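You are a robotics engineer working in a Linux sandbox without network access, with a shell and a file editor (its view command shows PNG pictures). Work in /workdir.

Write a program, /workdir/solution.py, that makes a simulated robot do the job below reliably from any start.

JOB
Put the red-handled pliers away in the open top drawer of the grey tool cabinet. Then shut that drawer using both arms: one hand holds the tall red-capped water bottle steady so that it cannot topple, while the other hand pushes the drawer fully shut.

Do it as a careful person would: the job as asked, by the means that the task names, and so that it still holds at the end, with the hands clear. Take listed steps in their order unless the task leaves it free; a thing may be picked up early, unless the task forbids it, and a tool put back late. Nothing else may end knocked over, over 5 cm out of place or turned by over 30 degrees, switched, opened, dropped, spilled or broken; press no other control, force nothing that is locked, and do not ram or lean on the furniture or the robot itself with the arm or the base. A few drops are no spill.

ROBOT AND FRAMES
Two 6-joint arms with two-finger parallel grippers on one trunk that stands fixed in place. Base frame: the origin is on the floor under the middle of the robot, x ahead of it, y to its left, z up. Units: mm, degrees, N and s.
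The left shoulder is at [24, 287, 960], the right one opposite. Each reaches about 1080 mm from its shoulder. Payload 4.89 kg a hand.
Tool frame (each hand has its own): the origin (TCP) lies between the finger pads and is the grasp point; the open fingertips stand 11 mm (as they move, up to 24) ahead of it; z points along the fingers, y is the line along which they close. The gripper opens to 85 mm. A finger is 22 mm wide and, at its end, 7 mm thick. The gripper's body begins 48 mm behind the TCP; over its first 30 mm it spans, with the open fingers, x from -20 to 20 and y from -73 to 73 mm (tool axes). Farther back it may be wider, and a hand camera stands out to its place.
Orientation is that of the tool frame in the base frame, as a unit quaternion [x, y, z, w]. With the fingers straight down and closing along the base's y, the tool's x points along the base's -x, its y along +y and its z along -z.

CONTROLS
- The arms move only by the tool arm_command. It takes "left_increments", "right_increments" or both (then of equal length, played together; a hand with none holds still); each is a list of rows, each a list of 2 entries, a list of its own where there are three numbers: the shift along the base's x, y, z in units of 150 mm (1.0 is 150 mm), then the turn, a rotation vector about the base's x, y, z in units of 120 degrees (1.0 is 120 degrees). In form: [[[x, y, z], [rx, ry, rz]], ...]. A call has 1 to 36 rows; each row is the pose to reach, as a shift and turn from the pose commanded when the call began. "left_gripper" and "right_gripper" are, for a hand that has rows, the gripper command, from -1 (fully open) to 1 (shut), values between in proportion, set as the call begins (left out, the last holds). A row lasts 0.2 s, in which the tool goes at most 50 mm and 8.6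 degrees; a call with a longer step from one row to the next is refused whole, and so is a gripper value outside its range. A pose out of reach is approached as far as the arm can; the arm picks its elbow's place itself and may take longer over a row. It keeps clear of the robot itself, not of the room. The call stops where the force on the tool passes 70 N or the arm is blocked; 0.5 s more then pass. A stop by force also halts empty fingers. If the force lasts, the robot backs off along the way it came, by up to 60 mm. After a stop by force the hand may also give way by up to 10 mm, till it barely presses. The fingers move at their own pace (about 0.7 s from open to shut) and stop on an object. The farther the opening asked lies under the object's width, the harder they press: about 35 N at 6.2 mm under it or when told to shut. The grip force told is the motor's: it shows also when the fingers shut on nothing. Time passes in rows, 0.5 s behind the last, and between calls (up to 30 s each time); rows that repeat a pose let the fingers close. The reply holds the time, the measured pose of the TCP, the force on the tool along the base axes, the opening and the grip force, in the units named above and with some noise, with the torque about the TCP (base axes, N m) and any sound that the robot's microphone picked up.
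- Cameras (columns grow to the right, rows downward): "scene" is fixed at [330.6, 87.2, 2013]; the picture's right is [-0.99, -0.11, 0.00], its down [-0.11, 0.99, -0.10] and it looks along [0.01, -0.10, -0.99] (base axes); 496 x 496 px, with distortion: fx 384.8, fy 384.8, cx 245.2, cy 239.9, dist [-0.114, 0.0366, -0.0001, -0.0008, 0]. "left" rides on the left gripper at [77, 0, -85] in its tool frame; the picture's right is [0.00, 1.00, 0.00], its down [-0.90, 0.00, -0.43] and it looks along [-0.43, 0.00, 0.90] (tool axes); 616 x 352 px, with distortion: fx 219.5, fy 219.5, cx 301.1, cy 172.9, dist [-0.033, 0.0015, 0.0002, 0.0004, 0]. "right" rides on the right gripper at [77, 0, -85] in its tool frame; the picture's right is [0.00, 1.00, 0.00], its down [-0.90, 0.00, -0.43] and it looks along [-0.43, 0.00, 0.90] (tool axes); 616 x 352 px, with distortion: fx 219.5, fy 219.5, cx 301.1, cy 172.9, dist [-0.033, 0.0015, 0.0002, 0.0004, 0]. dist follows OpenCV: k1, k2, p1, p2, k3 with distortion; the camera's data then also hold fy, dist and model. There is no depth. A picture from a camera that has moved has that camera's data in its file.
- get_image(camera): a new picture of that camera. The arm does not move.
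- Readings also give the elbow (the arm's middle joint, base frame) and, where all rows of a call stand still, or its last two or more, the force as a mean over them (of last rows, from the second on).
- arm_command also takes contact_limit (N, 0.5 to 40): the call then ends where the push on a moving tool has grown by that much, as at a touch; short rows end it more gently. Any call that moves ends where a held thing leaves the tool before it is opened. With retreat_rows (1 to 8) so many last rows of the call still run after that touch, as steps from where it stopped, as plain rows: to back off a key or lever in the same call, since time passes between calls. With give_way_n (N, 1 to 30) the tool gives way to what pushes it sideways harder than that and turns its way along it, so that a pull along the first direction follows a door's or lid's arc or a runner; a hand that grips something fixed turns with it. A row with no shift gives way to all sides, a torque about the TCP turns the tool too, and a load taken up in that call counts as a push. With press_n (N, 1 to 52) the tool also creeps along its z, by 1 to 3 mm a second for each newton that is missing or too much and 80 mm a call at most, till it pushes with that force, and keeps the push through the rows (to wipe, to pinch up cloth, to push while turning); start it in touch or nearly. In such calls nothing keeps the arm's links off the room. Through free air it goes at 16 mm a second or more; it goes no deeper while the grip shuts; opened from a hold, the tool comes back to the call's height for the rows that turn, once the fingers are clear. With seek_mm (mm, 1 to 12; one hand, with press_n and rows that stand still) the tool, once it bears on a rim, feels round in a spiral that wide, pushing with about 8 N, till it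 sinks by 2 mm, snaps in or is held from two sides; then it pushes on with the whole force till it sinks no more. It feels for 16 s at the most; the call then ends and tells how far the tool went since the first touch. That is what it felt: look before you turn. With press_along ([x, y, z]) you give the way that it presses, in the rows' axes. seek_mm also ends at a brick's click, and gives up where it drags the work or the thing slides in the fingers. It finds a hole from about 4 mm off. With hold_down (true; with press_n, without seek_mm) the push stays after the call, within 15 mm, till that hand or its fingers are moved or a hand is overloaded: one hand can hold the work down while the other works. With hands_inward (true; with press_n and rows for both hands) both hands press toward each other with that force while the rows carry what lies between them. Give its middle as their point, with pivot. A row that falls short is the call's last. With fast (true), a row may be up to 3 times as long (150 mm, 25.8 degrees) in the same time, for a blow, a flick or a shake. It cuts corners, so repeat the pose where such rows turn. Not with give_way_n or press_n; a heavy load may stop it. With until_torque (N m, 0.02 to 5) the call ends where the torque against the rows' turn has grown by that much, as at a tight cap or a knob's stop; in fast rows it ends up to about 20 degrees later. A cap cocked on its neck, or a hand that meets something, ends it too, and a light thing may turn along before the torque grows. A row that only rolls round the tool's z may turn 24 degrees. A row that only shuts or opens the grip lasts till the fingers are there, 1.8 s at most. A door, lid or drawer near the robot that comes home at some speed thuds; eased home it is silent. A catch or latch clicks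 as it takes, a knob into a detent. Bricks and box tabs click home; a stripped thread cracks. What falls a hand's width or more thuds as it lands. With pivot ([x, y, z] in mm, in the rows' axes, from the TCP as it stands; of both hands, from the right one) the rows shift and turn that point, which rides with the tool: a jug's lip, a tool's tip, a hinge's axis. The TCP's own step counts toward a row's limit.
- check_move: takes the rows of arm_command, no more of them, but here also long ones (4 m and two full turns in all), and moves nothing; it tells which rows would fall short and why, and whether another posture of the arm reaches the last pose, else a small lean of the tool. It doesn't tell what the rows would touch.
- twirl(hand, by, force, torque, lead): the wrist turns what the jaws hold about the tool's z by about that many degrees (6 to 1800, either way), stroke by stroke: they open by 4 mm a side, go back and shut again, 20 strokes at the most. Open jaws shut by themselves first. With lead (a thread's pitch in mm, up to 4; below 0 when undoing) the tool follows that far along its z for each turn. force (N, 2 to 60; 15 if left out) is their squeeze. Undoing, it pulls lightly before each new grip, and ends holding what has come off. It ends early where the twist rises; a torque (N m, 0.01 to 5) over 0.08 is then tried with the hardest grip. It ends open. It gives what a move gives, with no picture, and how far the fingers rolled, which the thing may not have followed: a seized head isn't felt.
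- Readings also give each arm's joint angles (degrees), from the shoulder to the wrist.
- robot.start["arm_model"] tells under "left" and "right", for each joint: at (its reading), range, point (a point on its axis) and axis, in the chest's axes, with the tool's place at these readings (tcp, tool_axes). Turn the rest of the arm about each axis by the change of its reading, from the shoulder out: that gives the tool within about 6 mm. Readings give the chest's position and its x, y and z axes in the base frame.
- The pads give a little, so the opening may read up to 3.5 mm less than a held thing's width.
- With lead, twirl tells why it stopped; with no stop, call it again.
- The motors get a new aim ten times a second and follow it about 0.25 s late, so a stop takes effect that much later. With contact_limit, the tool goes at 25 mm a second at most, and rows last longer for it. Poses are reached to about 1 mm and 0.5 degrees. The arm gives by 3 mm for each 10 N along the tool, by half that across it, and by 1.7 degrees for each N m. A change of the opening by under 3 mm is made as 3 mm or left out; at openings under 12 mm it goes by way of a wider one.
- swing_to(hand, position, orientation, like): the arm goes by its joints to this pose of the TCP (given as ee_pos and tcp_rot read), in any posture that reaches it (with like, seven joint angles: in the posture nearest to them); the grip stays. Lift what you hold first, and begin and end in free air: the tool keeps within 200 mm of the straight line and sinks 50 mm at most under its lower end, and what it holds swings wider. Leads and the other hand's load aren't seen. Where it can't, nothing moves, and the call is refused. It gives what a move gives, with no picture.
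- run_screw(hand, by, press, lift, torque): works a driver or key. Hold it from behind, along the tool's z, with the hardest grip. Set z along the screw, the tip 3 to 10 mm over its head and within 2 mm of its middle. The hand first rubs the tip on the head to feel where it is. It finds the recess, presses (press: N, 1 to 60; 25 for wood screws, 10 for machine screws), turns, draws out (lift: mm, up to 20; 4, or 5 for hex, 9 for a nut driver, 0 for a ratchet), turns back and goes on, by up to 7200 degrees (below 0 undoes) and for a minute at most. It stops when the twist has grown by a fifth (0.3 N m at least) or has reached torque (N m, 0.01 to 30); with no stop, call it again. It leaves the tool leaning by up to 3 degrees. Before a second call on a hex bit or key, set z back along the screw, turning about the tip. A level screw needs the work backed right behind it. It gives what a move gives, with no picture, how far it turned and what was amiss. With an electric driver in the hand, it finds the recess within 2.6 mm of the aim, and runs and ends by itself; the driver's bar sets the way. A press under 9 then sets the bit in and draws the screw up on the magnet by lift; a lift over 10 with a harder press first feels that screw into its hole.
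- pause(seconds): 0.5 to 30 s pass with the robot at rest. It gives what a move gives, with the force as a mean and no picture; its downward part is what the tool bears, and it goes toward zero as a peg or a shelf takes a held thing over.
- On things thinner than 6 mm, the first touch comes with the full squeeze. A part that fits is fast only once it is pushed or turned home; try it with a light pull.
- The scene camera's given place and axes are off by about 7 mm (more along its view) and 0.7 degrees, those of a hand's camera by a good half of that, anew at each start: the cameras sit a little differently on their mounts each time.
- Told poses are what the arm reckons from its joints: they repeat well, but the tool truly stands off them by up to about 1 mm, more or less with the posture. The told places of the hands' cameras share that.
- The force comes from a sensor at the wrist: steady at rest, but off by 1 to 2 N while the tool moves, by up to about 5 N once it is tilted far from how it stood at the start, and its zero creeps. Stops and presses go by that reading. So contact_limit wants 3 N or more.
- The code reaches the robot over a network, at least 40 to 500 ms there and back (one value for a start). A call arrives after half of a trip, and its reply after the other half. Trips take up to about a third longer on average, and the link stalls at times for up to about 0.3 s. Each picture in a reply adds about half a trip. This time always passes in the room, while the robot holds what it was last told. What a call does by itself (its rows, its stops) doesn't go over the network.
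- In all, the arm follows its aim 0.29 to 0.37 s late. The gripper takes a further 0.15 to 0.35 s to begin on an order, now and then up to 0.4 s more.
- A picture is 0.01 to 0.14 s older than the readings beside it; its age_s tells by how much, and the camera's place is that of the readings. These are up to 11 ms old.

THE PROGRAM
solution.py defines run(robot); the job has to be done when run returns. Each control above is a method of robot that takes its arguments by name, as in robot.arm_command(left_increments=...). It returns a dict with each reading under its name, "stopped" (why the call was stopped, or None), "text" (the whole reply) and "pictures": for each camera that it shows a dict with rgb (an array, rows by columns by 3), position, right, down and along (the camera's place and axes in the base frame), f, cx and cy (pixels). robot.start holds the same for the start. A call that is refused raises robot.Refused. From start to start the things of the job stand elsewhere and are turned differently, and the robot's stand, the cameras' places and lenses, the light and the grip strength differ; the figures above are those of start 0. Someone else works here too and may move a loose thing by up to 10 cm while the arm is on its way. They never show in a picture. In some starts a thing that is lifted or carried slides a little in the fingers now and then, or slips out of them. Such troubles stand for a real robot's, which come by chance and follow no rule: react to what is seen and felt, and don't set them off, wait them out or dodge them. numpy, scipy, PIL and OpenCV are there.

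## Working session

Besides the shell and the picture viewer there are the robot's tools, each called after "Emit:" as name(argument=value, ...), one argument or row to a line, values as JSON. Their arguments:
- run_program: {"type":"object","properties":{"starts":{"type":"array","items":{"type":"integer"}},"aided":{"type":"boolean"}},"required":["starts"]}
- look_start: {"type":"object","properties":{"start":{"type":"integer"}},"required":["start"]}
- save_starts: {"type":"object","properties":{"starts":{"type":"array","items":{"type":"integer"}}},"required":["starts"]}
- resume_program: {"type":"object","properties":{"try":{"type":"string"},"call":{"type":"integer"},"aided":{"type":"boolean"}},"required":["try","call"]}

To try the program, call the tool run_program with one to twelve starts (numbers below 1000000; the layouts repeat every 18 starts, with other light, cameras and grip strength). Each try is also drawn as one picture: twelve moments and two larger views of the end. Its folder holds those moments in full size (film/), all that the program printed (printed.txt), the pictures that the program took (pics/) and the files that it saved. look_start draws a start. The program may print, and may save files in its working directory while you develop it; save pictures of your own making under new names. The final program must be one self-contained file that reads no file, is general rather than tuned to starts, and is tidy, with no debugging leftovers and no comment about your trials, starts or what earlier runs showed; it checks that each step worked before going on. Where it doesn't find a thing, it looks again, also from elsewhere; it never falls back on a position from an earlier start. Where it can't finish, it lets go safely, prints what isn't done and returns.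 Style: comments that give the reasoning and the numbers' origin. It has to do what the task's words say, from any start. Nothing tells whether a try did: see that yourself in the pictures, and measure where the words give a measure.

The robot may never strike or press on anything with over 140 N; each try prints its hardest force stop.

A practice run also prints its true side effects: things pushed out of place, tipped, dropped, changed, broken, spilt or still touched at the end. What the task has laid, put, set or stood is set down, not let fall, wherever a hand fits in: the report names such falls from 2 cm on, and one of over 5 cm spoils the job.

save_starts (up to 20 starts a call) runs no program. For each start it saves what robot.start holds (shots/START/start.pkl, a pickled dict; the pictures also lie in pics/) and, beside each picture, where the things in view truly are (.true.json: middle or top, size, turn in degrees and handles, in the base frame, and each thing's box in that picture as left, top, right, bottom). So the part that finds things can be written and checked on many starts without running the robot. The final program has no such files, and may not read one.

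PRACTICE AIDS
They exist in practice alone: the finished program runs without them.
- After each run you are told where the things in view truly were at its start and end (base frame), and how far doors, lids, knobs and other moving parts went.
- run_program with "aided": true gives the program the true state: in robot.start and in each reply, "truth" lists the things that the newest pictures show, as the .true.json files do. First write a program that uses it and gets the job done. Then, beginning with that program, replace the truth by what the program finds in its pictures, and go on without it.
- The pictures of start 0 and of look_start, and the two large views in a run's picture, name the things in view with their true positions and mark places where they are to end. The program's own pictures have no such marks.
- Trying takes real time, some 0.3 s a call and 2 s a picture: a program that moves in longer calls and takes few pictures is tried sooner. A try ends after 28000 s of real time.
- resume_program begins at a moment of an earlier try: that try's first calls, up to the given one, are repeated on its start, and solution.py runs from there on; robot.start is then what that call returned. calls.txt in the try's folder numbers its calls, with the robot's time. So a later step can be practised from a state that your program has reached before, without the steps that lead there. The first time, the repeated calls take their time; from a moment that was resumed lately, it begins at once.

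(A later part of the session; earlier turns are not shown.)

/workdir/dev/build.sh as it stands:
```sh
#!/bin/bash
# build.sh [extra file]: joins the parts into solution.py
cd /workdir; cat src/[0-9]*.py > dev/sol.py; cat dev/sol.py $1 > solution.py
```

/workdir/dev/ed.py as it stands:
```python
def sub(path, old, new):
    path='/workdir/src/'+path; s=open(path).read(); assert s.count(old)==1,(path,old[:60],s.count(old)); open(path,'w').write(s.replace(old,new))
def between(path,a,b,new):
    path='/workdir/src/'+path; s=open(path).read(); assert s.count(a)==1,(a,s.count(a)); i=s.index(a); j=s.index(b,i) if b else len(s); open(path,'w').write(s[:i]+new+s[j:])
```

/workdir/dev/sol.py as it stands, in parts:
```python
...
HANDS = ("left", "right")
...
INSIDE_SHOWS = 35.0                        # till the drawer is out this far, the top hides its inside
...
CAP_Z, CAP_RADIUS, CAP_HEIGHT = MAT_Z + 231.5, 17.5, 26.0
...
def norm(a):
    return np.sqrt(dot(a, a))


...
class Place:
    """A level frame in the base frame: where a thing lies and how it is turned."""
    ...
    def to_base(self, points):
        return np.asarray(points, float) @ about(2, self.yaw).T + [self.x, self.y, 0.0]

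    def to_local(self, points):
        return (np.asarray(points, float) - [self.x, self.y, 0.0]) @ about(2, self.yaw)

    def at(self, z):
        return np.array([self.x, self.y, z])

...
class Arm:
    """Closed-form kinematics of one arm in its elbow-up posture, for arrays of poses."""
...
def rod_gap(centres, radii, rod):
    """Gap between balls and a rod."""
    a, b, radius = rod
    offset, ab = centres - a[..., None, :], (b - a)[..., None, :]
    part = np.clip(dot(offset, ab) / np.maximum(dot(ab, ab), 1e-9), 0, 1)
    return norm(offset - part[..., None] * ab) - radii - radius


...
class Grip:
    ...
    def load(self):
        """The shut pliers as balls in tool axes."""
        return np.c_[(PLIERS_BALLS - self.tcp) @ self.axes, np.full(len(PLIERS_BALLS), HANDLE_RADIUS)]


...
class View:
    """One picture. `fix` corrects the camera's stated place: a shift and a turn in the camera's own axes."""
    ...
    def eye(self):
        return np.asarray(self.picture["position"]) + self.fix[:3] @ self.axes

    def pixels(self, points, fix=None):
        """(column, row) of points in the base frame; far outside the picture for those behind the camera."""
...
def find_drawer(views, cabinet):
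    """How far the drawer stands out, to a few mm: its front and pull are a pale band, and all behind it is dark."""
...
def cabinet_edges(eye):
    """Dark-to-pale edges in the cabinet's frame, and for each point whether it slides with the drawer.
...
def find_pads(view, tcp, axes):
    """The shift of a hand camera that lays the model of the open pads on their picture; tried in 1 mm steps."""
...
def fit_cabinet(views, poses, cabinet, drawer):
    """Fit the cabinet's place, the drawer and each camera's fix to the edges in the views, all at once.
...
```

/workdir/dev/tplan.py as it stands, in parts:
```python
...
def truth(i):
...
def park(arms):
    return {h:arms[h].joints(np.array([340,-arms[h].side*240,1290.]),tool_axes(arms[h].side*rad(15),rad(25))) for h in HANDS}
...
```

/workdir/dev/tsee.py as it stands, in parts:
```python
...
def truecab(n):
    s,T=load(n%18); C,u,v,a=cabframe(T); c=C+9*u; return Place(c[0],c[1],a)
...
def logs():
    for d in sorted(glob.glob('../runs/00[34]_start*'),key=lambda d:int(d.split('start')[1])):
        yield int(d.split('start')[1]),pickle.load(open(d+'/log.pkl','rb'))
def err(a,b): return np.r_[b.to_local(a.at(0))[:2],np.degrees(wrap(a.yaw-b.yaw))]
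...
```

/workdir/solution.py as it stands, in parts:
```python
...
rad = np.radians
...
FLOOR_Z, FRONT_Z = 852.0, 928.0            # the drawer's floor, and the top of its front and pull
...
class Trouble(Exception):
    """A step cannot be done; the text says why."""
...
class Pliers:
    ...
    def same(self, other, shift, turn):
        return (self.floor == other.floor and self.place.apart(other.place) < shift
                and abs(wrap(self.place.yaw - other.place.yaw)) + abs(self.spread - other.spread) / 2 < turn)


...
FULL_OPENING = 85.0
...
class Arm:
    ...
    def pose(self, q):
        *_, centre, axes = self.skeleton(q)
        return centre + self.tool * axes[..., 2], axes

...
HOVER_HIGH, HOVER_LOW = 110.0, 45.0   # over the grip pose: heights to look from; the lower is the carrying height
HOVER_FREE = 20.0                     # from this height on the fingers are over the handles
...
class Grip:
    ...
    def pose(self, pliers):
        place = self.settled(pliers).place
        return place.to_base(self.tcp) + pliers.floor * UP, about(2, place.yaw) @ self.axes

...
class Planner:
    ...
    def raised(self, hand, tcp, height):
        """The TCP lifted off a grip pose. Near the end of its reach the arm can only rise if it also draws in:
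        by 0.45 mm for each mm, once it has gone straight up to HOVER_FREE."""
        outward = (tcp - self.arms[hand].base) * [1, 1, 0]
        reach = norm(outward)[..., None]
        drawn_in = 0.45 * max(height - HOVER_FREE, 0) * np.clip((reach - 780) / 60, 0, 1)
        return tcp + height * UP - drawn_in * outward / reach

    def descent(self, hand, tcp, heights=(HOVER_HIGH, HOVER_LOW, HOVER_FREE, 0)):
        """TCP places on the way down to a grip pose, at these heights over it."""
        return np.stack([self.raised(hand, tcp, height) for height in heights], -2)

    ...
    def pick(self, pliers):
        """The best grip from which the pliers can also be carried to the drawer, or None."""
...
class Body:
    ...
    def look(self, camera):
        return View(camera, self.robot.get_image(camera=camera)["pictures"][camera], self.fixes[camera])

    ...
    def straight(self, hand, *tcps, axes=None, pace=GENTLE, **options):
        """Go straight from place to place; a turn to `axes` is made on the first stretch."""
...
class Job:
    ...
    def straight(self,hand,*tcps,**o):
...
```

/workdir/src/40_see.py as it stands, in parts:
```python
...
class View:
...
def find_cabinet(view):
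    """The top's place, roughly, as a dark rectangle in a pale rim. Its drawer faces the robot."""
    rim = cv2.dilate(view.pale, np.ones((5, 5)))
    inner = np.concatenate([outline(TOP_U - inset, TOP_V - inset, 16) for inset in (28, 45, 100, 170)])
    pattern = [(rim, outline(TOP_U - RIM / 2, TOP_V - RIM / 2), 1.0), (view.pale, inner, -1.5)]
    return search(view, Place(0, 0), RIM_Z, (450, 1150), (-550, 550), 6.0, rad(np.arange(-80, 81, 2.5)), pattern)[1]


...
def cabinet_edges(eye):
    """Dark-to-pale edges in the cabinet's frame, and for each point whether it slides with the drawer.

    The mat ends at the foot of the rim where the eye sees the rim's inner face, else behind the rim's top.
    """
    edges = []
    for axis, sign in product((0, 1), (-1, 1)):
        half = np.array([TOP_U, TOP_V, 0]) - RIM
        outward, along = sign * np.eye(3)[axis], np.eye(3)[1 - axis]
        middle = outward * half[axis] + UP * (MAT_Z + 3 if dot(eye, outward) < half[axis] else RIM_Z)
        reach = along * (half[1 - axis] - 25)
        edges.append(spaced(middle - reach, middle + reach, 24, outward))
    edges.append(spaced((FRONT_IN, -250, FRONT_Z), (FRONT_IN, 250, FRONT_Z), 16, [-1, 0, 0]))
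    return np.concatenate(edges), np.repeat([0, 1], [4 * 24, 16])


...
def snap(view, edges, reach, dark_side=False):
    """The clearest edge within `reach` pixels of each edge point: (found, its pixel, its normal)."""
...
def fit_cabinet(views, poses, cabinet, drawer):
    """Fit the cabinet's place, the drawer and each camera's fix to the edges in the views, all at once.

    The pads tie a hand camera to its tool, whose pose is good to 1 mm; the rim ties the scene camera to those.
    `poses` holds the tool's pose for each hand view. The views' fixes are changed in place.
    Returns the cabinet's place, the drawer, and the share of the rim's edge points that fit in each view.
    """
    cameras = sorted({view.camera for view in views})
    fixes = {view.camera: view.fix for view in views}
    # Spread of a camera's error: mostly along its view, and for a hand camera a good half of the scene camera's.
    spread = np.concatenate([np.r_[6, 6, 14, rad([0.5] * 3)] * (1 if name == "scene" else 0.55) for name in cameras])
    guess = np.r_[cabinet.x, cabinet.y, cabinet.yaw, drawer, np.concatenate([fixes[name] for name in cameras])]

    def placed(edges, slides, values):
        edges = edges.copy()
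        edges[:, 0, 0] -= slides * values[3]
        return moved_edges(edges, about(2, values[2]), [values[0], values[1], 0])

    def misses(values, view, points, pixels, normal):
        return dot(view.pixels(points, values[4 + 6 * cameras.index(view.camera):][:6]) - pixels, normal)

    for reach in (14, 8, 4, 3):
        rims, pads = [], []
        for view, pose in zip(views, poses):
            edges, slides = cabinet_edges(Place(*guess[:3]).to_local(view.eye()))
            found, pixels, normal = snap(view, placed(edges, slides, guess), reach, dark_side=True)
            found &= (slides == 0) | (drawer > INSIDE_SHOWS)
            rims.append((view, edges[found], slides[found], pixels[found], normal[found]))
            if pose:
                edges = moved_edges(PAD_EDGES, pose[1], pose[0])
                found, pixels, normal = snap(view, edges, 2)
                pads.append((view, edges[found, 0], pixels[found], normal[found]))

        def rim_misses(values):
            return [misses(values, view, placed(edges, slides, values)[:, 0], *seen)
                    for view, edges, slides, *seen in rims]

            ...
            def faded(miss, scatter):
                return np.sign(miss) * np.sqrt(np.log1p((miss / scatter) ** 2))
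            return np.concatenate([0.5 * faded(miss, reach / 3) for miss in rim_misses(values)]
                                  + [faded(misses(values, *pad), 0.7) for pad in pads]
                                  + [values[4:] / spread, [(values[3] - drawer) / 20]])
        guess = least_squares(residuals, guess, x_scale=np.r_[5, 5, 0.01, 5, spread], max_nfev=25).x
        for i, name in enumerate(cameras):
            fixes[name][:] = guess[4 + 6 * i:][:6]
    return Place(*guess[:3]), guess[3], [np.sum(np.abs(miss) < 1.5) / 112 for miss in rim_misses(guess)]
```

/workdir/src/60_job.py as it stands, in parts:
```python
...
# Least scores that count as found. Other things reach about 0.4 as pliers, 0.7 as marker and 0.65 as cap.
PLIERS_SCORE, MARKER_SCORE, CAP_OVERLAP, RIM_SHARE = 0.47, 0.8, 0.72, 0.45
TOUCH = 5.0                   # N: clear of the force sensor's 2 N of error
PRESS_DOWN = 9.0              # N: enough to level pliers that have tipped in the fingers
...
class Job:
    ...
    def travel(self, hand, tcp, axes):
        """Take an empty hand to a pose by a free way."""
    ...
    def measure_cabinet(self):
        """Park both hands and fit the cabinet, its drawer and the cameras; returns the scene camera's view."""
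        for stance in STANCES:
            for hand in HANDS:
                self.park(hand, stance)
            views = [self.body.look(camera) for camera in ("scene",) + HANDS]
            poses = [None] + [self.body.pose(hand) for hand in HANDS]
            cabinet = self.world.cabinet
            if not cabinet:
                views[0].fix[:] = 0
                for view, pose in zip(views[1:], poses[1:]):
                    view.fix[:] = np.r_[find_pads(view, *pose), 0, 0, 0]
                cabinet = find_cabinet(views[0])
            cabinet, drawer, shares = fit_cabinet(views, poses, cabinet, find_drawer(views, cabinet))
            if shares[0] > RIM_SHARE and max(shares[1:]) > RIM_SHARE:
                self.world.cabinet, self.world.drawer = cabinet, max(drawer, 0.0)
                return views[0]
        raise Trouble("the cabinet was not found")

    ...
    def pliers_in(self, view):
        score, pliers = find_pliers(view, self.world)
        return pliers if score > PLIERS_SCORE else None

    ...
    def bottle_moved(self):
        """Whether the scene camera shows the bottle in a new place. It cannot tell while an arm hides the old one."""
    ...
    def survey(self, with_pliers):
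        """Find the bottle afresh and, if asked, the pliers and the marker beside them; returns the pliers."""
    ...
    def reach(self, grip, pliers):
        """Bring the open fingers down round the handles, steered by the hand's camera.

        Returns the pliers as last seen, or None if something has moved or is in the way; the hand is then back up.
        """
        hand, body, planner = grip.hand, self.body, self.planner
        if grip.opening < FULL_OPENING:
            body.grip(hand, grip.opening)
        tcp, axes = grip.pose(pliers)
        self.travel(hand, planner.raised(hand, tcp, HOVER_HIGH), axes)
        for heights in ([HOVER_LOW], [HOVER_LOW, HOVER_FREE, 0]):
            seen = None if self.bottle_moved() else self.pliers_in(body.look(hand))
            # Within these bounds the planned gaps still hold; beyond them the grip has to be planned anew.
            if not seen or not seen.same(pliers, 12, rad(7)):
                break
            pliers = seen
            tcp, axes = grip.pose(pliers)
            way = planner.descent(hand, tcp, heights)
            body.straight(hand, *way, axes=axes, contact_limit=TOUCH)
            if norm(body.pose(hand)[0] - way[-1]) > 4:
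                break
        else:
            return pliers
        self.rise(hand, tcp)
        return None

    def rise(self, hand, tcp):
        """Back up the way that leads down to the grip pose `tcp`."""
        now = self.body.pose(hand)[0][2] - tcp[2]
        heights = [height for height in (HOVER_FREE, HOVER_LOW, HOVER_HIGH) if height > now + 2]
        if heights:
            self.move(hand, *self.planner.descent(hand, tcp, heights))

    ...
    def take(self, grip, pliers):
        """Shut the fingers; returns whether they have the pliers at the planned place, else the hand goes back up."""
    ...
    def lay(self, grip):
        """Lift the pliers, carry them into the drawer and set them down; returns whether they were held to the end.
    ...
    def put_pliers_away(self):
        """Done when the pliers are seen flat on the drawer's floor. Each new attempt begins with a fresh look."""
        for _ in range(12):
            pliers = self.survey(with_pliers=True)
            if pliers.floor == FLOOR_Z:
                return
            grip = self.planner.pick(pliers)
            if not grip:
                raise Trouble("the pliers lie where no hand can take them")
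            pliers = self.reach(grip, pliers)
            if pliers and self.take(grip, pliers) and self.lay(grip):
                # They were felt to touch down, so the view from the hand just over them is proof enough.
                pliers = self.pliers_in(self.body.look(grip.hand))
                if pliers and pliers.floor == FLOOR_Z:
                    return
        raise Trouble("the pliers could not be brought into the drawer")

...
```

```bash
cd /workdir/dev; ./build.sh; cat > tcams.py <<'EOF'
from tplan import *
rows=[]
for n in list(range(18))+list(range(200,260)):
    s,T=load(n); _,w,pl=truth(n%18); arms={h:Arm(h,s) for h in HANDS}; Q=park(arms)
    v=View('scene',s['pictures']['scene'],np.zeros(6)); eye=v.eye(); H,W=v.grey.shape
    rods=[r for h in HANDS for r in arms[h].rods(Q[h])]
    def vis(P):
        px=v.pixels(P); ins=(px>3).all(-1)&(px[:,0]<W-3)&(px[:,1]<H-3)
        for j,p in enumerate(P):
            sight=np.linspace(p,eye,40)
            if ins[j] and any(rod_gap(sight,0,r).min()<0 for r in rods): ins[j]=False
        return ins
    e,sl=cabinet_edges(w.cabinet.to_local(eye)); P=w.cabinet.to_base(e[sl==0,0])
    vr=vis(P).reshape(4,24).sum(1)
    pp=pl.to_base(np.c_[np.linspace(-90,80,8),np.zeros(8),np.full(8,968)])
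    d=[np.abs(np.array(T[k]['centre'][:2])-x).max() if k in T else -1 for k,x in (('deionized water bottle',[w.bottle.x,w.bottle.y]),)]
    st=[]
    for c in ('scene','left','right'):
        u=View(c,s['pictures'][c],np.zeros(6)); m=u.rgb.reshape(-1,3); b=m[m.mean(1)>np.percentile(m.mean(1),60)].mean(0)
        st.append((u.black,np.percentile(u.grey,85),b[0]/b[2]))
    st=np.array(st)
    rows.append((n,n%18,vr.sum()/112,vis(pp).mean(),float(vis(w.bottle.at(CAP_Z)[None])[0]),norm(eye-pp[4])/v.picture['f'],d[0],st[:,0].max(),st[:,1].min(),st[:,1].max(),st[:,2].min(),st[:,2].max(),(st[:,1]/st[:,0]).min()))
R=np.array(rows); np.set_printoptions(precision=2,suppress=True,linewidth=200)
names='n lay rim pliers cap mm/px dbottle black p85min p85max rbmin rbmax contrast'.split()
for j,nm in enumerate(names[2:],2):
    o=np.argsort(R[:,j]); print(nm,'low',[(int(R[i,0]),round(float(R[i,j]),2)) for i in o[:5]],'high',[(int(R[i,0]),round(float(R[i,j]),2)) for i in o[-4:]])
EOF
python3 tcams.py
```

```text
rim low [(205, 0.56), (203, 0.59), (13, 0.63), (259, 0.64), (244, 0.65)] high [(255, 0.86), (254, 0.86), (257, 0.86), (258, 0.86)]
pliers low [(0, 1.0), (1, 1.0), (2, 1.0), (3, 1.0), (4, 1.0)] high [(256, 1.0), (257, 1.0), (258, 1.0), (259, 1.0)]
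cap low [(0, 1.0), (1, 1.0), (2, 1.0), (3, 1.0), (4, 1.0)] high [(256, 1.0), (257, 1.0), (258, 1.0), (259, 1.0)]
mm/px low [(244, 2.0), (203, 2.05), (205, 2.06), (247, 2.1), (13, 2.12)] high [(227, 3.58), (245, 3.59), (217, 3.66), (1, 3.73)]
dbottle low [(0, 0.0), (1, 0.0), (2, 0.0), (3, 0.0), (4, 0.0)] high [(256, 0.0), (257, 0.0), (258, 0.0), (259, 1.0)]
black low [(220, 10.65), (237, 11.0), (249, 11.64), (213, 11.92), (232, 12.0)] high [(235, 34.6), (246, 37.18), (1, 37.75), (209, 38.82)]
p85min low [(216, 120.27), (207, 121.51), (10, 126.3), (227, 130.8), (245, 131.23)] high [(242, 197.17), (205, 198.08), (241, 204.39), (16, 206.3)]
p85max low [(256, 155.33), (231, 160.66), (229, 162.84), (10, 163.32), (207, 165.73)] high [(222, 230.52), (211, 236.4), (1, 241.91), (240, 245.77)]
rbmin low [(230, 0.87), (247, 0.87), (219, 0.88), (15, 0.89), (258, 0.89)] high [(208, 1.06), (231, 1.07), (243, 1.09), (6, 1.1)]
rbmax low [(251, 0.94), (216, 0.97), (250, 0.97), (220, 0.98), (229, 0.98)] high [(243, 1.21), (237, 1.24), (212, 1.24), (17, 1.26)]
contrast low [(246, 5.37), (209, 5.49), (235, 5.8), (0, 6.27), (1, 6.41)] high [(221, 14.16), (8, 14.28), (213, 14.82), (220, 16.02)]
```

```bash
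cd /workdir/dev; sed -n 1,30p tsee.py
```

```text
import sys,glob,pickle,time
from sol import *
from common import load,cabframe
def truecab(n):
    s,T=load(n%18); C,u,v,a=cabframe(T); c=C+9*u; return Place(c[0],c[1],a)
def tp(T):
    p=T['pliers']; yaw=rad(p['yaw']); o=np.array(p['centre'])+about(2,yaw)@[9,11,0]; return Place(o[0],o[1],yaw-rad(1.5))
def logs():
    for d in sorted(glob.glob('../runs/00[34]_start*'),key=lambda d:int(d.split('start')[1])):
        yield int(d.split('start')[1]),pickle.load(open(d+'/log.pkl','rb'))
def err(a,b): return np.r_[b.to_local(a.at(0))[:2],np.degrees(wrap(a.yaw-b.yaw))]
np.set_printoptions(precision=1,suppress=True,linewidth=200)
if __name__=='__main__':
  F=[];res={}
  for n,log in logs():
    fixes={c:np.zeros(6) for c in ('scene','left','right')}; V=[View(c,p,fixes[c]) for _,c,p,_,_ in log]; tc=truecab(n)
    t=time.time()
    for v,l in zip(V[1:3],log[1:3]): v.fix[:3]=find_pads(v,*l[3])
    t1=time.time(); sc,cab=find_cabinet(V[0]); t2=time.time(); dr=find_drawer(V[:3],cab)
    cab2,dr2,sh=fit_cabinet(V[:3],[l[3] for l in log[:3]],cab,dr); t3=time.time()
    print(n,'%.2f'%sc,err(cab,tc),dr,'->',err(cab2,tc),'%.1f'%dr2,np.array(sh)*10,fixes['left'][:3],fixes['right'][:3],'%.1f %.1f %.1f'%(t1-t,t2-t1,t3-t2))
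    F+=[fixes['left'],fixes['right']]; res[n]=(fixes,cab2,dr2)
  F=np.array(F); F[:,3:]*=573; print(F.mean(0),F.std(0)); pickle.dump(res,open('fits.pkl','wb'))
```

```bash
cd /workdir/dev; cat > twrong.py <<'EOF'
from tsee import *
r=np.random.default_rng(0); np.set_printoptions(precision=2)
out=[]
for n,log in logs():
  tc=truecab(n)
  for trial in range(4):
    fixes={c:np.zeros(6) for c in ('scene','left','right')}; V=[View(c,p,fixes[c]) for _,c,p,_,_ in log[:3]]
    if trial==0: base=[find_pads(v,*l[3]) for v,l in zip(V[1:3],log[1:3])]
    for v,b in zip(V[1:3],base): v.fix[:3]=b
    d=[(-250,0,0),(0,r.choice([-1,1])*r.uniform(50,120),0),(r.uniform(50,120),0,0),(r.normal(0,80),r.normal(0,80),r.normal(0,0.3))][trial]
    c=Place(*tc.to_base([d[0],d[1],0])[:2],tc.yaw+d[2])
    c2,dr,sh=fit_cabinet(V,[l[3] for l in log[:3]],c,find_drawer(V,c))
    e=err(c2,tc)
    if np.abs(e).max()>6: out.append((min(sh[0],max(sh[1:])),n,trial,e,np.array(sh)))
for o in sorted(out,key=lambda o:-o[0])[:14]: print(o[1:])
print(len(out))
EOF
python3 twrong.py
```

```text
(34, 2, array([32.57,  0.62,  0.14]), array([0.75, 0.61, 0.48]))
(7, 2, array([24.63, -0.05,  0.15]), array([0.67, 0.6 , 0.55]))
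(32, 2, array([34.02, -1.67, -0.17]), array([0.75, 0.57, 0.56]))
(2, 1, array([  0.02, -68.34,   0.3 ]), array([0.54, 0.5 , 0.54]))
(3, 1, array([  0.66, -69.28,   0.07]), array([0.53, 0.43, 0.6 ]))
(1, 1, array([ 3.06, 65.79, -0.03]), array([0.54, 0.5 , 0.48]))
(5, 3, array([-76.32,   0.41,  -0.08]), array([0.5 , 0.51, 0.54]))
(6, 1, array([  1.19, -70.95,   0.21]), array([0.5 , 0.44, 0.58]))
(6, 3, array([  1.26, -70.87,   0.23]), array([0.5 , 0.44, 0.58]))
(8, 2, array([94.79, -1.3 , -0.11]), array([0.5 , 0.54, 0.46]))
(27, 1, array([  2.04, -59.32,  -0.02]), array([0.51, 0.42, 0.5 ]))
(2, 2, array([116.18,   2.78,   0.02]), array([0.49, 0.52, 0.38]))
(4, 2, array([117.86,   0.19,  -0.26]), array([0.49, 0.54, 0.42]))
(33, 2, array([75.35, -1.37, -0.02]), array([0.49, 0.42, 0.54]))
52
```

```bash
cd /workdir/dev; python3 - <<'EOF'
from ed import *
sub('40_see.py','''    """Dark-to-pale edges in the cabinet's frame, and for each point whether it slides with the drawer.
''','''    """Dark-to-pale edges in the cabinet's frame, and each point's side: 0 to 3 on the rim, 4 on the drawer's front.
''')
sub('40_see.py','np.repeat([0, 1], [4 * 24, 16])','np.repeat(np.arange(5), [len(edge) for edge in edges])')
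sub('40_see.py','''and the share of the rim's edge points that fit in each view.''','''and for each view how many points fit on each side of the rim.''')
sub('40_see.py','''    def placed(edges, slides, values):
        edges = edges.copy()
        edges[:, 0, 0] -= slides * values[3]''','''    def placed(edges, sides, values):
        edges = edges.copy()
        edges[sides == 4, 0, 0] -= values[3]''')
sub('40_see.py','''            edges, slides = cabinet_edges(Place(*guess[:3]).to_local(view.eye()))
            found, pixels, normal = snap(view, placed(edges, slides, guess), reach, dark_side=True)
            found &= (slides == 0) | (drawer > INSIDE_SHOWS)
            rims.append((view, edges[found], slides[found], pixels[found], normal[found]))''','''            edges, sides = cabinet_edges(Place(*guess[:3]).to_local(view.eye()))
            found, pixels, normal = snap(view, placed(edges, sides, guess), reach, dark_side=True)
            found &= (sides < 4) | (drawer > INSIDE_SHOWS)
            rims.append((view, edges[found], sides[found], pixels[found], normal[found]))''')
sub('40_see.py','''            return [misses(values, view, placed(edges, slides, values)[:, 0], *seen)
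                    for view, edges, slides, *seen in rims]''','''            return [misses(values, view, placed(edges, sides, values)[:, 0], *seen)
                    for view, edges, sides, *seen in rims]''')
sub('40_see.py','''    return Place(*guess[:3]), guess[3], [np.sum(np.abs(miss) < 1.5) / 112 for miss in rim_misses(guess)]''','''    fitting = [sides[np.abs(miss) < 1.5] for (_, _, sides, *_), miss in zip(rims, rim_misses(guess))]
    return Place(*guess[:3]), guess[3], np.array([np.bincount(sides, minlength=5)[:4] for sides in fitting])''')
EOF
./build.sh; cat > twrong.py <<'EOF'
from tsee import *
r=np.random.default_rng(0)
out=[];good=[]
for n,log in logs():
  tc=truecab(n)
  for trial in range(5):
    fixes={c:np.zeros(6) for c in ('scene','left','right')}; V=[View(c,p,fixes[c]) for _,c,p,_,_ in log[:3]]
    if trial==0: base=[find_pads(v,*l[3]) for v,l in zip(V[1:3],log[1:3])]
    for v,b in zip(V[1:3],base): v.fix[:3]=b
    d=[(-250,0,0),(0,r.choice([-1,1])*r.uniform(50,120),0),(r.uniform(50,120),0,0),(r.normal(0,80),r.normal(0,80),r.normal(0,0.3)),(0,0,0)][trial]
    c=Place(*tc.to_base([d[0],d[1],0])[:2],tc.yaw+d[2])
    if trial==4: c=find_cabinet(V[0])
    c2,dr,sh=fit_cabinet(V,[l[3] for l in log[:3]],c,find_drawer(V,c))
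    e=err(c2,tc)
    if np.abs(e).max()>6: out.append((sh.sum(0).min(),n,trial,e,sh.ravel()))
    elif trial==4: good.append((sh.sum(0).min(),n,trial,e,sh.ravel()))
for o in sorted(out,key=lambda o:-o[0])[:8]: print(*o)
print(len(out),len(good))
for o in sorted(good,key=lambda o:o[0])[:8]: print(*o)
EOF
python3 twrong.py
```

```text
14 2 0 [-231.8    1.8   -0.1] [23  1 11 11  1  5 10 11 14  8 11 11]
9 0 3 [19.9 -4.7  7.3] [ 3  4  6  6  3  7  5  4  3  4  5 10]
8 35 0 [-238.6    0.8   -0. ] [17  5 11 11  6  0 10 12  2  3 10 10]
7 28 0 [-260.5    0.9    0.1] [ 0  2  0  8 22  3  8 12 21  2 10 10]
7 29 3 [ 35.  -25.4 -17.6] [5 3 4 2 1 3 3 2 1 3 3 3]
6 5 3 [  6.6 -69.9 -37. ] [0 4 3 2 4 2 1 4 2 2 2 1]
6 7 0 [-241.4   -0.5    0.5] [22  0 11 11  0  2 10  9 19  4 11 10]
6 27 0 [-234.8    2.1    0.4] [21  0 11 11  0  5 11 10 14  1 17  8]
58 18
33 28 4 [2.2 1.2 0.1] [24 22  0 24 23 12 15 24 24 17 18 15]
36 1 4 [ 1.7 -0.1 -0.1] [24 24 19 24 24 24 11 24 24 14  6 20]
42 30 4 [ 2.  -0.4  0. ] [24 14 24 17 24 22 11 18 24 17 23  7]
45 27 4 [-0.3  1.7  0.1] [24 20 24 24 23 13 24 23 24 12 24 18]
50 33 4 [ 1.9 -1.1  0.1] [24 20 24 21 22 20 17 24 24 10 24 24]
51 5 4 [-0.1  0.5 -0. ] [24 20 24 23 24 17 24 23 23 14 23 21]
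51 29 4 [ 0.4  0.8 -0.1] [24 24 18 24 24 20 17 24 24 17 16 19]
51 34 4 [-1.5  0.8  0.1] [24 24 24 24 24  9 24 23 24 18 24 22]
```

```bash
cd /workdir/dev; python3 - <<'EOF'
from ed import *
sub('60_job.py','''PLIERS_SCORE, MARKER_SCORE, CAP_OVERLAP, RIM_SHARE = 0.47, 0.8, 0.72, 0.45
''','''PLIERS_SCORE, MARKER_SCORE, CAP_OVERLAP = 0.47, 0.8, 0.72
SIDE_POINTS = 20              # to fit on each side of the rim, of 72 in three views; under 15 fit by chance
''')
sub('60_job.py','''            cabinet, drawer, shares = fit_cabinet(views, poses, cabinet, find_drawer(views, cabinet))
            if shares[0] > RIM_SHARE and max(shares[1:]) > RIM_SHARE:''','''            cabinet, drawer, fitting = fit_cabinet(views, poses, cabinet, find_drawer(views, cabinet))
            # The scene camera is only tied to the hands if both see more of the rim than one side's 24 points.
            if fitting.sum(0).min() >= SIDE_POINTS and min(fitting[0].sum(), fitting[1:].sum()) > 24:''')
between('60_job.py','''        Returns the pliers as last seen, or None if''','''    def rise(''','''        Returns whether they got there, and the pliers as last seen. If something has moved or is in the way, the
        hand goes back up.
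        """
        hand, body, planner = grip.hand, self.body, self.planner
        if grip.opening < FULL_OPENING:
            body.grip(hand, grip.opening)
        tcp, axes = grip.pose(pliers)
        self.travel(hand, planner.raised(hand, tcp, HOVER_HIGH), axes)
        for heights in ([HOVER_LOW], [HOVER_LOW, HOVER_FREE, 0]):
            expected, pliers = pliers, None if self.bottle_moved() else self.pliers_in(body.look(hand))
            # Within these bounds the planned gaps still hold; beyond them the grip has to be planned anew.
            if not pliers or not pliers.same(expected, 12, rad(7)):
                break
            tcp, axes = grip.pose(pliers)
            way = planner.descent(hand, tcp, heights)
            body.straight(hand, *way, axes=axes, contact_limit=TOUCH)
            if norm(body.pose(hand)[0] - way[-1]) > 4:
                break
        else:
            return True, pliers
        self.rise(hand, tcp)
        return False, pliers

''')
between('60_job.py','''        for _ in range(12):
            pliers = self.survey''','''                # They were felt to touch down''','''        close_up = None
        for _ in range(12):
            pliers = self.survey(with_pliers=True)
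            if pliers.floor == FLOOR_Z:
                return
            # A hand's camera is the more exact, so its last sighting stands as long as the two roughly agree.
            if close_up and close_up.same(pliers, 30, rad(15)):
                pliers = close_up
            grip = self.planner.pick(pliers)
            if not grip:
                raise Trouble("the pliers lie where no hand can take them")
            arrived, pliers = self.reach(grip, pliers)
            close_up = None if arrived else pliers
            if arrived and self.take(grip, pliers) and self.lay(grip):
''')
EOF
./build.sh; python3 unused.py; awk 'length>120{print FILENAME": "FNR": "length}' ../src/*; sed -n '/def put_pliers_away/,/# The bottle and/p' ../solution.py
```

```text
unused def run
unused def __init__
unused def __init__
unused def __init__
unused def __init__
unused def __init__
undefined set()
    def put_pliers_away(self):
        """Done when the pliers are seen flat on the drawer's floor. Each new attempt begins with a fresh look."""
        close_up = None
        for _ in range(12):
            pliers = self.survey(with_pliers=True)
            if pliers.floor == FLOOR_Z:
                return
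            # A hand's camera is the more exact, so its last sighting stands as long as the two roughly agree.
            if close_up and close_up.same(pliers, 30, rad(15)):
                pliers = close_up
            grip = self.planner.pick(pliers)
            if not grip:
                raise Trouble("the pliers lie where no hand can take them")
            arrived, pliers = self.reach(grip, pliers)
            close_up = None if arrived else pliers
            if arrived and self.take(grip, pliers) and self.lay(grip):
                # They were felt to touch down, so the view from the hand just over them is proof enough.
                pliers = self.pliers_in(self.body.look(grip.hand))
                if pliers and pliers.floor == FLOOR_Z:
                    return
        raise Trouble("the pliers could not be brought into the drawer")

    # The bottle and the drawer
```

Emit:
run_program(
  starts=[205,203,244,217,245,209,246,235,220,240,237,212],
)

```text
start 205: the program ran to its end; ended at 123 s after 58 calls; force stops 0; side effects: none; picture: runs/017_start205/film.png
truly, at the start (base frame, mm): pliers middle [920.0, -39.0, 968.0], turned -158.0 degrees; top tool cabinet drawer inside top [690.0, -54.0, 852.0], turned -135.0 degrees; deionized water bottle middle [658.0, -277.0, 1081.0], turned -25.0 degrees; top tool cabinet drawer middle [627.0, 10.0, 872.0], slid to 250.0 (shut 0.0, open 375.0); lid middle [658.0, -277.0, 1195.0], turned -25.0 degrees
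truly, at the end (base frame, mm): deionized water bottle middle [658.0, -276.0, 1081.0], turned -25.0 degrees; top tool cabinet drawer middle [803.0, -167.0, 872.0], slid to -0.0 (shut 0.0, open 375.0); lid middle [658.0, -276.0, 1195.0], turned -25.0 degrees
truly, parts that move: top tool cabinet drawer slides from 0 (shut) to 375 (open) mm: 250 at the start, 0 to 250 on the way, -0 at the end; second tool cabinet drawer slides from 0 (shut) to 375 (open) mm: 0 at the start, 0 to 0 on the way, 0 at the end; third tool cabinet drawer slides from 0 (shut) to 375 (open) mm: 0 at the start, 0 to 0 on the way, 0 at the end; fourth tool cabinet drawer slides from 0 (shut) to 375 (open) mm: 0 at the start, 0 to 0 on the way, 0 at the end
Done: the pliers are in the drawer, and it was shut while the bottle was held.

start 203: the program ran to its end; ended at 124 s after 58 calls; force stops 0; side effects: none; picture: runs/017_start203/film.png
truly, at the start (base frame, mm): pliers middle [931.0, -102.0, 968.0], turned -72.0 degrees; top tool cabinet drawer inside top [690.0, -54.0, 852.0], turned -135.0 degrees; deionized water bottle middle [716.0, -221.0, 1081.0], turned 16.0 degrees; top tool cabinet drawer middle [627.0, 10.0, 872.0], slid to 250.0 (shut 0.0, open 375.0); lid middle [716.0, -221.0, 1195.0], turned 16.0 degrees
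truly, at the end (base frame, mm): deionized water bottle middle [716.0, -222.0, 1081.0], turned 16.0 degrees; top tool cabinet drawer middle [803.0, -167.0, 872.0], slid to -0.0 (shut 0.0, open 375.0); lid middle [716.0, -222.0, 1195.0], turned 16.0 degrees
truly, parts that move: top tool cabinet drawer slides from 0 (shut) to 375 (open) mm: 250 at the start, 0 to 250 on the way, -0 at the end; second tool cabinet drawer slides from 0 (shut) to 375 (open) mm: 0 at the start, 0 to 0 on the way, 0 at the end; third tool cabinet drawer slides from 0 (shut) to 375 (open) mm: 0 at the start, 0 to 0 on the way, 0 at the end; fourth tool cabinet drawer slides from 0 (shut) to 375 (open) mm: 0 at the start, 0 to 0 on the way, 0 at the end
Done: the pliers are in the drawer, and it was shut while the bottle was held.

start 244: the program ran to its end; ended at 125 s after 63 calls; force stops 0; side effects: none; picture: runs/017_start244/film.png
truly, at the start (base frame, mm): pliers middle [910.0, 80.0, 968.0], turned 157.0 degrees; top tool cabinet drawer inside top [626.0, -100.0, 852.0], turned -90.0 degrees; deionized water bottle middle [791.0, -73.0, 1081.0], turned -171.0 degrees; top tool cabinet drawer middle [536.0, -100.0, 872.0], slid to 250.0 (shut 0.0, open 375.0); lid middle [791.0, -73.0, 1195.0], turned -172.0 degrees
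truly, at the end (base frame, mm): deionized water bottle middle [792.0, -73.0, 1081.0], turned -172.0 degrees; top tool cabinet drawer middle [786.0, -100.0, 872.0], slid to -0.0 (shut 0.0, open 375.0)
truly, parts that move: top tool cabinet drawer slides from 0 (shut) to 375 (open) mm: 250 at the start, 0 to 250 on the way, -0 at the end; second tool cabinet drawer slides from 0 (shut) to 375 (open) mm: 0 at the start, 0 to 0 on the way, 0 at the end; third tool cabinet drawer slides from 0 (shut) to 375 (open) mm: 0 at the start, 0 to 0 on the way, 0 at the end; fourth tool cabinet drawer slides from 0 (shut) to 375 (open) mm: 0 at the start, 0 to 0 on the way, 0 at the end
The pliers slipped out of the fingers and fell; looking for them.
Done: the pliers are in the drawer, and it was shut while the bottle was held.

start 217: the program ran to its end; ended at 159 s after 69 calls; force stops 0; side effects: none; picture: runs/017_start217/film.png
truly, at the start (base frame, mm): pliers middle [612.0, 295.0, 968.0], turned -29.0 degrees; top tool cabinet drawer inside top [476.0, 50.0, 852.0], turned -90.0 degrees; deionized water bottle middle [645.0, -245.0, 1081.0], turned 170.0 degrees; top tool cabinet drawer middle [386.0, 50.0, 872.0], slid to 250.0 (shut 0.0, open 375.0); lid middle [645.0, -245.0, 1195.0], turned 170.0 degrees
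truly, at the end (base frame, mm): deionized water bottle middle [645.0, -245.0, 1081.0], turned 169.0 degrees; top tool cabinet drawer middle [636.0, 50.0, 872.0], slid to -0.0 (shut 0.0, open 375.0); lid middle [645.0, -245.0, 1195.0], turned 169.0 degrees
truly, parts that move: top tool cabinet drawer slides from 0 (shut) to 375 (open) mm: 250 at the start, 0 to 250 on the way, -0 at the end; second tool cabinet drawer slides from 0 (shut) to 375 (open) mm: 0 at the start, 0 to 0 on the way, 0 at the end; third tool cabinet drawer slides from 0 (shut) to 375 (open) mm: 0 at the start, 0 to 0 on the way, 0 at the end; fourth tool cabinet drawer slides from 0 (shut) to 375 (open) mm: 0 at the start, 0 to 0 on the way, 0 at the end
Done: the pliers are in the drawer, and it was shut while the bottle was held.

start 245: the program ran to its end; ended at 118 s after 58 calls; force stops 0; side effects: none; picture: runs/017_start245/film.png
truly, at the start (base frame, mm): pliers middle [587.0, 207.0, 968.0], turned -107.0 degrees; top tool cabinet drawer inside top [426.0, 0.0, 852.0], turned -90.0 degrees; deionized water bottle middle [750.0, -279.0, 1081.0], turned 42.0 degrees; top tool cabinet drawer middle [336.0, 0.0, 872.0], slid to 250.0 (shut 0.0, open 375.0); lid middle [750.0, -279.0, 1195.0], turned 42.0 degrees
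truly, at the end (base frame, mm): deionized water bottle middle [750.0, -279.0, 1081.0], turned 42.0 degrees; top tool cabinet drawer middle [586.0, 0.0, 872.0], slid to -0.0 (shut 0.0, open 375.0); lid middle [750.0, -279.0, 1195.0], turned 42.0 degrees
truly, parts that move: top tool cabinet drawer slides from 0 (shut) to 375 (open) mm: 250 at the start, 0 to 250 on the way, -0 at the end
Done: the pliers are in the drawer, and it was shut while the bottle was held.

start 209: the program ran to its end; ended at 157 s after 69 calls; force stops 0; side effects: none; picture: runs/017_start209/film.png
truly, at the start (base frame, mm): pliers middle [587.0, 207.0, 968.0], turned -107.0 degrees; top tool cabinet drawer inside top [426.0, 0.0, 852.0], turned -90.0 degrees; deionized water bottle middle [750.0, -279.0, 1081.0], turned 42.0 degrees; top tool cabinet drawer middle [336.0, 0.0, 872.0], slid to 250.0 (shut 0.0, open 375.0); marker pen middle [750.0, 67.0, 969.0], turned 90.0 degrees; lid middle [750.0, -279.0, 1195.0], turned 42.0 degrees
truly, at the end (base frame, mm): deionized water bottle middle [750.0, -279.0, 1081.0], turned 42.0 degrees; top tool cabinet drawer middle [586.0, 0.0, 872.0], slid to -0.0 (shut 0.0, open 375.0); lid middle [750.0, -279.0, 1195.0], turned 42.0 degrees
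truly, parts that move: top tool cabinet drawer slides from 0 (shut) to 375 (open) mm: 250 at the start, 0 to 250 on the way, -0 at the end
Done: the pliers are in the drawer, and it was shut while the bottle was held.

start 246: the program ran to its end; ended at 214 s after 103 calls; force stops 0; side effects: none; picture: runs/017_start246/film.png
truly, at the start (base frame, mm): pliers middle [851.0, 139.0, 968.0], turned 96.0 degrees; top tool cabinet drawer inside top [626.0, 100.0, 852.0], turned -90.0 degrees; deionized water bottle middle [762.0, -119.0, 1081.0], turned 146.0 degrees; top tool cabinet drawer middle [536.0, 100.0, 872.0], slid to 250.0 (shut 0.0, open 375.0); lid middle [762.0, -119.0, 1195.0], turned 146.0 degrees
truly, at the end (base frame, mm): deionized water bottle middle [762.0, -119.0, 1081.0], turned 146.0 degrees; top tool cabinet drawer middle [786.0, 100.0, 872.0], slid to -0.0 (shut 0.0, open 375.0); lid middle [762.0, -119.0, 1195.0], turned 146.0 degrees
truly, parts that move: top tool cabinet drawer slides from 0 (shut) to 375 (open) mm: 250 at the start, 0 to 250 on the way, -0 at the end; second tool cabinet drawer slides from 0 (shut) to 375 (open) mm: 0 at the start, 0 to 0 on the way, 0 at the end; third tool cabinet drawer slides from 0 (shut) to 375 (open) mm: 0 at the start, 0 to 0 on the way, 0 at the end; fourth tool cabinet drawer slides from 0 (shut) to 375 (open) mm: 0 at the start, 0 to 0 on the way, 0 at the end
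The pliers slipped out of the fingers and fell; looking for them.
The pliers slipped out of the fingers and fell; looking for them.
Done: the pliers are in the drawer, and it was shut while the bottle was held.

start 235: the program ran to its end; ended at 153 s after 69 calls; force stops 0; side effects: none; picture: runs/017_start235/film.png
truly, at the start (base frame, mm): pliers middle [612.0, 295.0, 968.0], turned -29.0 degrees; top tool cabinet drawer inside top [476.0, 50.0, 852.0], turned -90.0 degrees; deionized water bottle middle [645.0, -245.0, 1081.0], turned 170.0 degrees; top tool cabinet drawer middle [386.0, 50.0, 872.0], slid to 250.0 (shut 0.0, open 375.0); lid middle [645.0, -245.0, 1195.0], turned 170.0 degrees
truly, at the end (base frame, mm): deionized water bottle middle [645.0, -245.0, 1081.0], turned 169.0 degrees; top tool cabinet drawer middle [636.0, 50.0, 872.0], slid to -0.0 (shut 0.0, open 375.0); lid middle [645.0, -245.0, 1195.0], turned 169.0 degrees
truly, parts that move: top tool cabinet drawer slides from 0 (shut) to 375 (open) mm: 250 at the start, 0 to 250 on the way, -0 at the end; second tool cabinet drawer slides from 0 (shut) to 375 (open) mm: 0 at the start, 0 to 0 on the way, 0 at the end; third tool cabinet drawer slides from 0 (shut) to 375 (open) mm: 0 at the start, 0 to 0 on the way, 0 at the end; fourth tool cabinet drawer slides from 0 (shut) to 375 (open) mm: 0 at the start, 0 to 0 on the way, 0 at the end
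Done: the pliers are in the drawer, and it was shut while the bottle was held.

start 220: the program ran to its end; ended at 142 s after 58 calls; force stops 0; side effects: none; picture: runs/017_start220/film.png
truly, at the start (base frame, mm): pliers middle [858.0, 7.0, 968.0], turned -132.0 degrees; top tool cabinet drawer inside top [619.0, -54.0, 852.0], turned -135.0 degrees; deionized water bottle middle [809.0, -207.0, 1081.0], turned -59.0 degrees; top tool cabinet drawer middle [556.0, 10.0, 872.0], slid to 250.0 (shut 0.0, open 375.0); lid middle [809.0, -207.0, 1195.0], turned -59.0 degrees
truly, at the end (base frame, mm): deionized water bottle middle [809.0, -207.0, 1081.0], turned -59.0 degrees; top tool cabinet drawer middle [733.0, -167.0, 872.0], slid to -0.0 (shut 0.0, open 375.0)
truly, parts that move: top tool cabinet drawer slides from 0 (shut) to 375 (open) mm: 250 at the start, 0 to 250 on the way, -0 at the end; second tool cabinet drawer slides from 0 (shut) to 375 (open) mm: 0 at the start, 0 to 0 on the way, 0 at the end; third tool cabinet drawer slides from 0 (shut) to 375 (open) mm: 0 at the start, 0 to 0 on the way, 0 at the end; fourth tool cabinet drawer slides from 0 (shut) to 375 (open) mm: 0 at the start, 0 to 0 on the way, 0 at the end
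Done: the pliers are in the drawer, and it was shut while the bottle was held.

start 240: the program ran to its end; ended at 127 s after 58 calls; force stops 0; side effects: none; picture: runs/017_start240/film.png
truly, at the start (base frame, mm): pliers middle [792.0, -103.0, 968.0], turned -96.0 degrees; top tool cabinet drawer inside top [690.0, -54.0, 852.0], turned -135.0 degrees; deionized water bottle middle [681.0, -404.0, 1081.0], turned 103.0 degrees; top tool cabinet drawer middle [627.0, 10.0, 872.0], slid to 250.0 (shut 0.0, open 375.0); lid middle [681.0, -404.0, 1195.0], turned 103.0 degrees
truly, at the end (base frame, mm): deionized water bottle middle [681.0, -404.0, 1081.0], turned 104.0 degrees; top tool cabinet drawer middle [803.0, -167.0, 872.0], slid to -0.0 (shut 0.0, open 375.0); lid middle [681.0, -404.0, 1195.0], turned 104.0 degrees
truly, parts that move: top tool cabinet drawer slides from 0 (shut) to 375 (open) mm: 250 at the start, 0 to 250 on the way, -0 at the end; second tool cabinet drawer slides from 0 (shut) to 375 (open) mm: 0 at the start, 0 to 0 on the way, 0 at the end; third tool cabinet drawer slides from 0 (shut) to 375 (open) mm: 0 at the start, 0 to 0 on the way, 0 at the end
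Done: the pliers are in the drawer, and it was shut while the bottle was held.

start 237: the program ran to its end; ended at 140 s after 58 calls; force stops 0; side effects: none; picture: runs/017_start237/film.png
truly, at the start (base frame, mm): pliers middle [796.0, -234.0, 968.0], turned 61.0 degrees; top tool cabinet drawer inside top [619.0, 17.0, 852.0], turned -135.0 degrees; deionized water bottle middle [696.0, -351.0, 1081.0], turned 160.0 degrees; top tool cabinet drawer middle [556.0, 80.0, 872.0], slid to 250.0 (shut 0.0, open 375.0); lid middle [696.0, -351.0, 1195.0], turned 160.0 degrees
truly, at the end (base frame, mm): deionized water bottle middle [696.0, -352.0, 1081.0], turned 160.0 degrees; top tool cabinet drawer middle [733.0, -96.0, 872.0], slid to -0.0 (shut 0.0, open 375.0); lid middle [696.0, -352.0, 1195.0], turned 160.0 degrees
truly, parts that move: top tool cabinet drawer slides from 0 (shut) to 375 (open) mm: 250 at the start, 0 to 250 on the way, -0 at the end; second tool cabinet drawer slides from 0 (shut) to 375 (open) mm: 0 at the start, 0 to 0 on the way, 0 at the end; third tool cabinet drawer slides from 0 (shut) to 375 (open) mm: 0 at the start, 0 to 0 on the way, 0 at the end
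Done: the pliers are in the drawer, and it was shut while the bottle was held.

start 212: the program ran to its end; ended at 125 s after 58 calls; force stops 0; side effects: none; picture: runs/017_start212/film.png
truly, at the start (base frame, mm): pliers middle [938.0, -58.0, 968.0], turned -6.0 degrees; top tool cabinet drawer inside top [655.0, -19.0, 852.0], turned -135.0 degrees; deionized water bottle middle [788.0, -306.0, 1081.0], turned 103.0 degrees; top tool cabinet drawer middle [591.0, 45.0, 872.0], slid to 250.0 (shut 0.0, open 375.0); lid middle [788.0, -306.0, 1195.0], turned 103.0 degrees
truly, at the end (base frame, mm): deionized water bottle middle [788.0, -306.0, 1081.0], turned 103.0 degrees; top tool cabinet drawer middle [768.0, -132.0, 872.0], slid to -0.0 (shut 0.0, open 375.0)
truly, parts that move: top tool cabinet drawer slides from 0 (shut) to 375 (open) mm: 250 at the start, 0 to 250 on the way, -0 at the end; second tool cabinet drawer slides from 0 (shut) to 375 (open) mm: 0 at the start, 0 to 0 on the way, 0 at the end; third tool cabinet drawer slides from 0 (shut) to 375 (open) mm: 0 at the start, 0 to 0 on the way, 0 at the end; fourth tool cabinet drawer slides from 0 (shut) to 375 (open) mm: 0 at the start, 0 to 0 on the way, 0 at the end
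Done: the pliers are in the drawer, and it was shut while the bottle was held.
```

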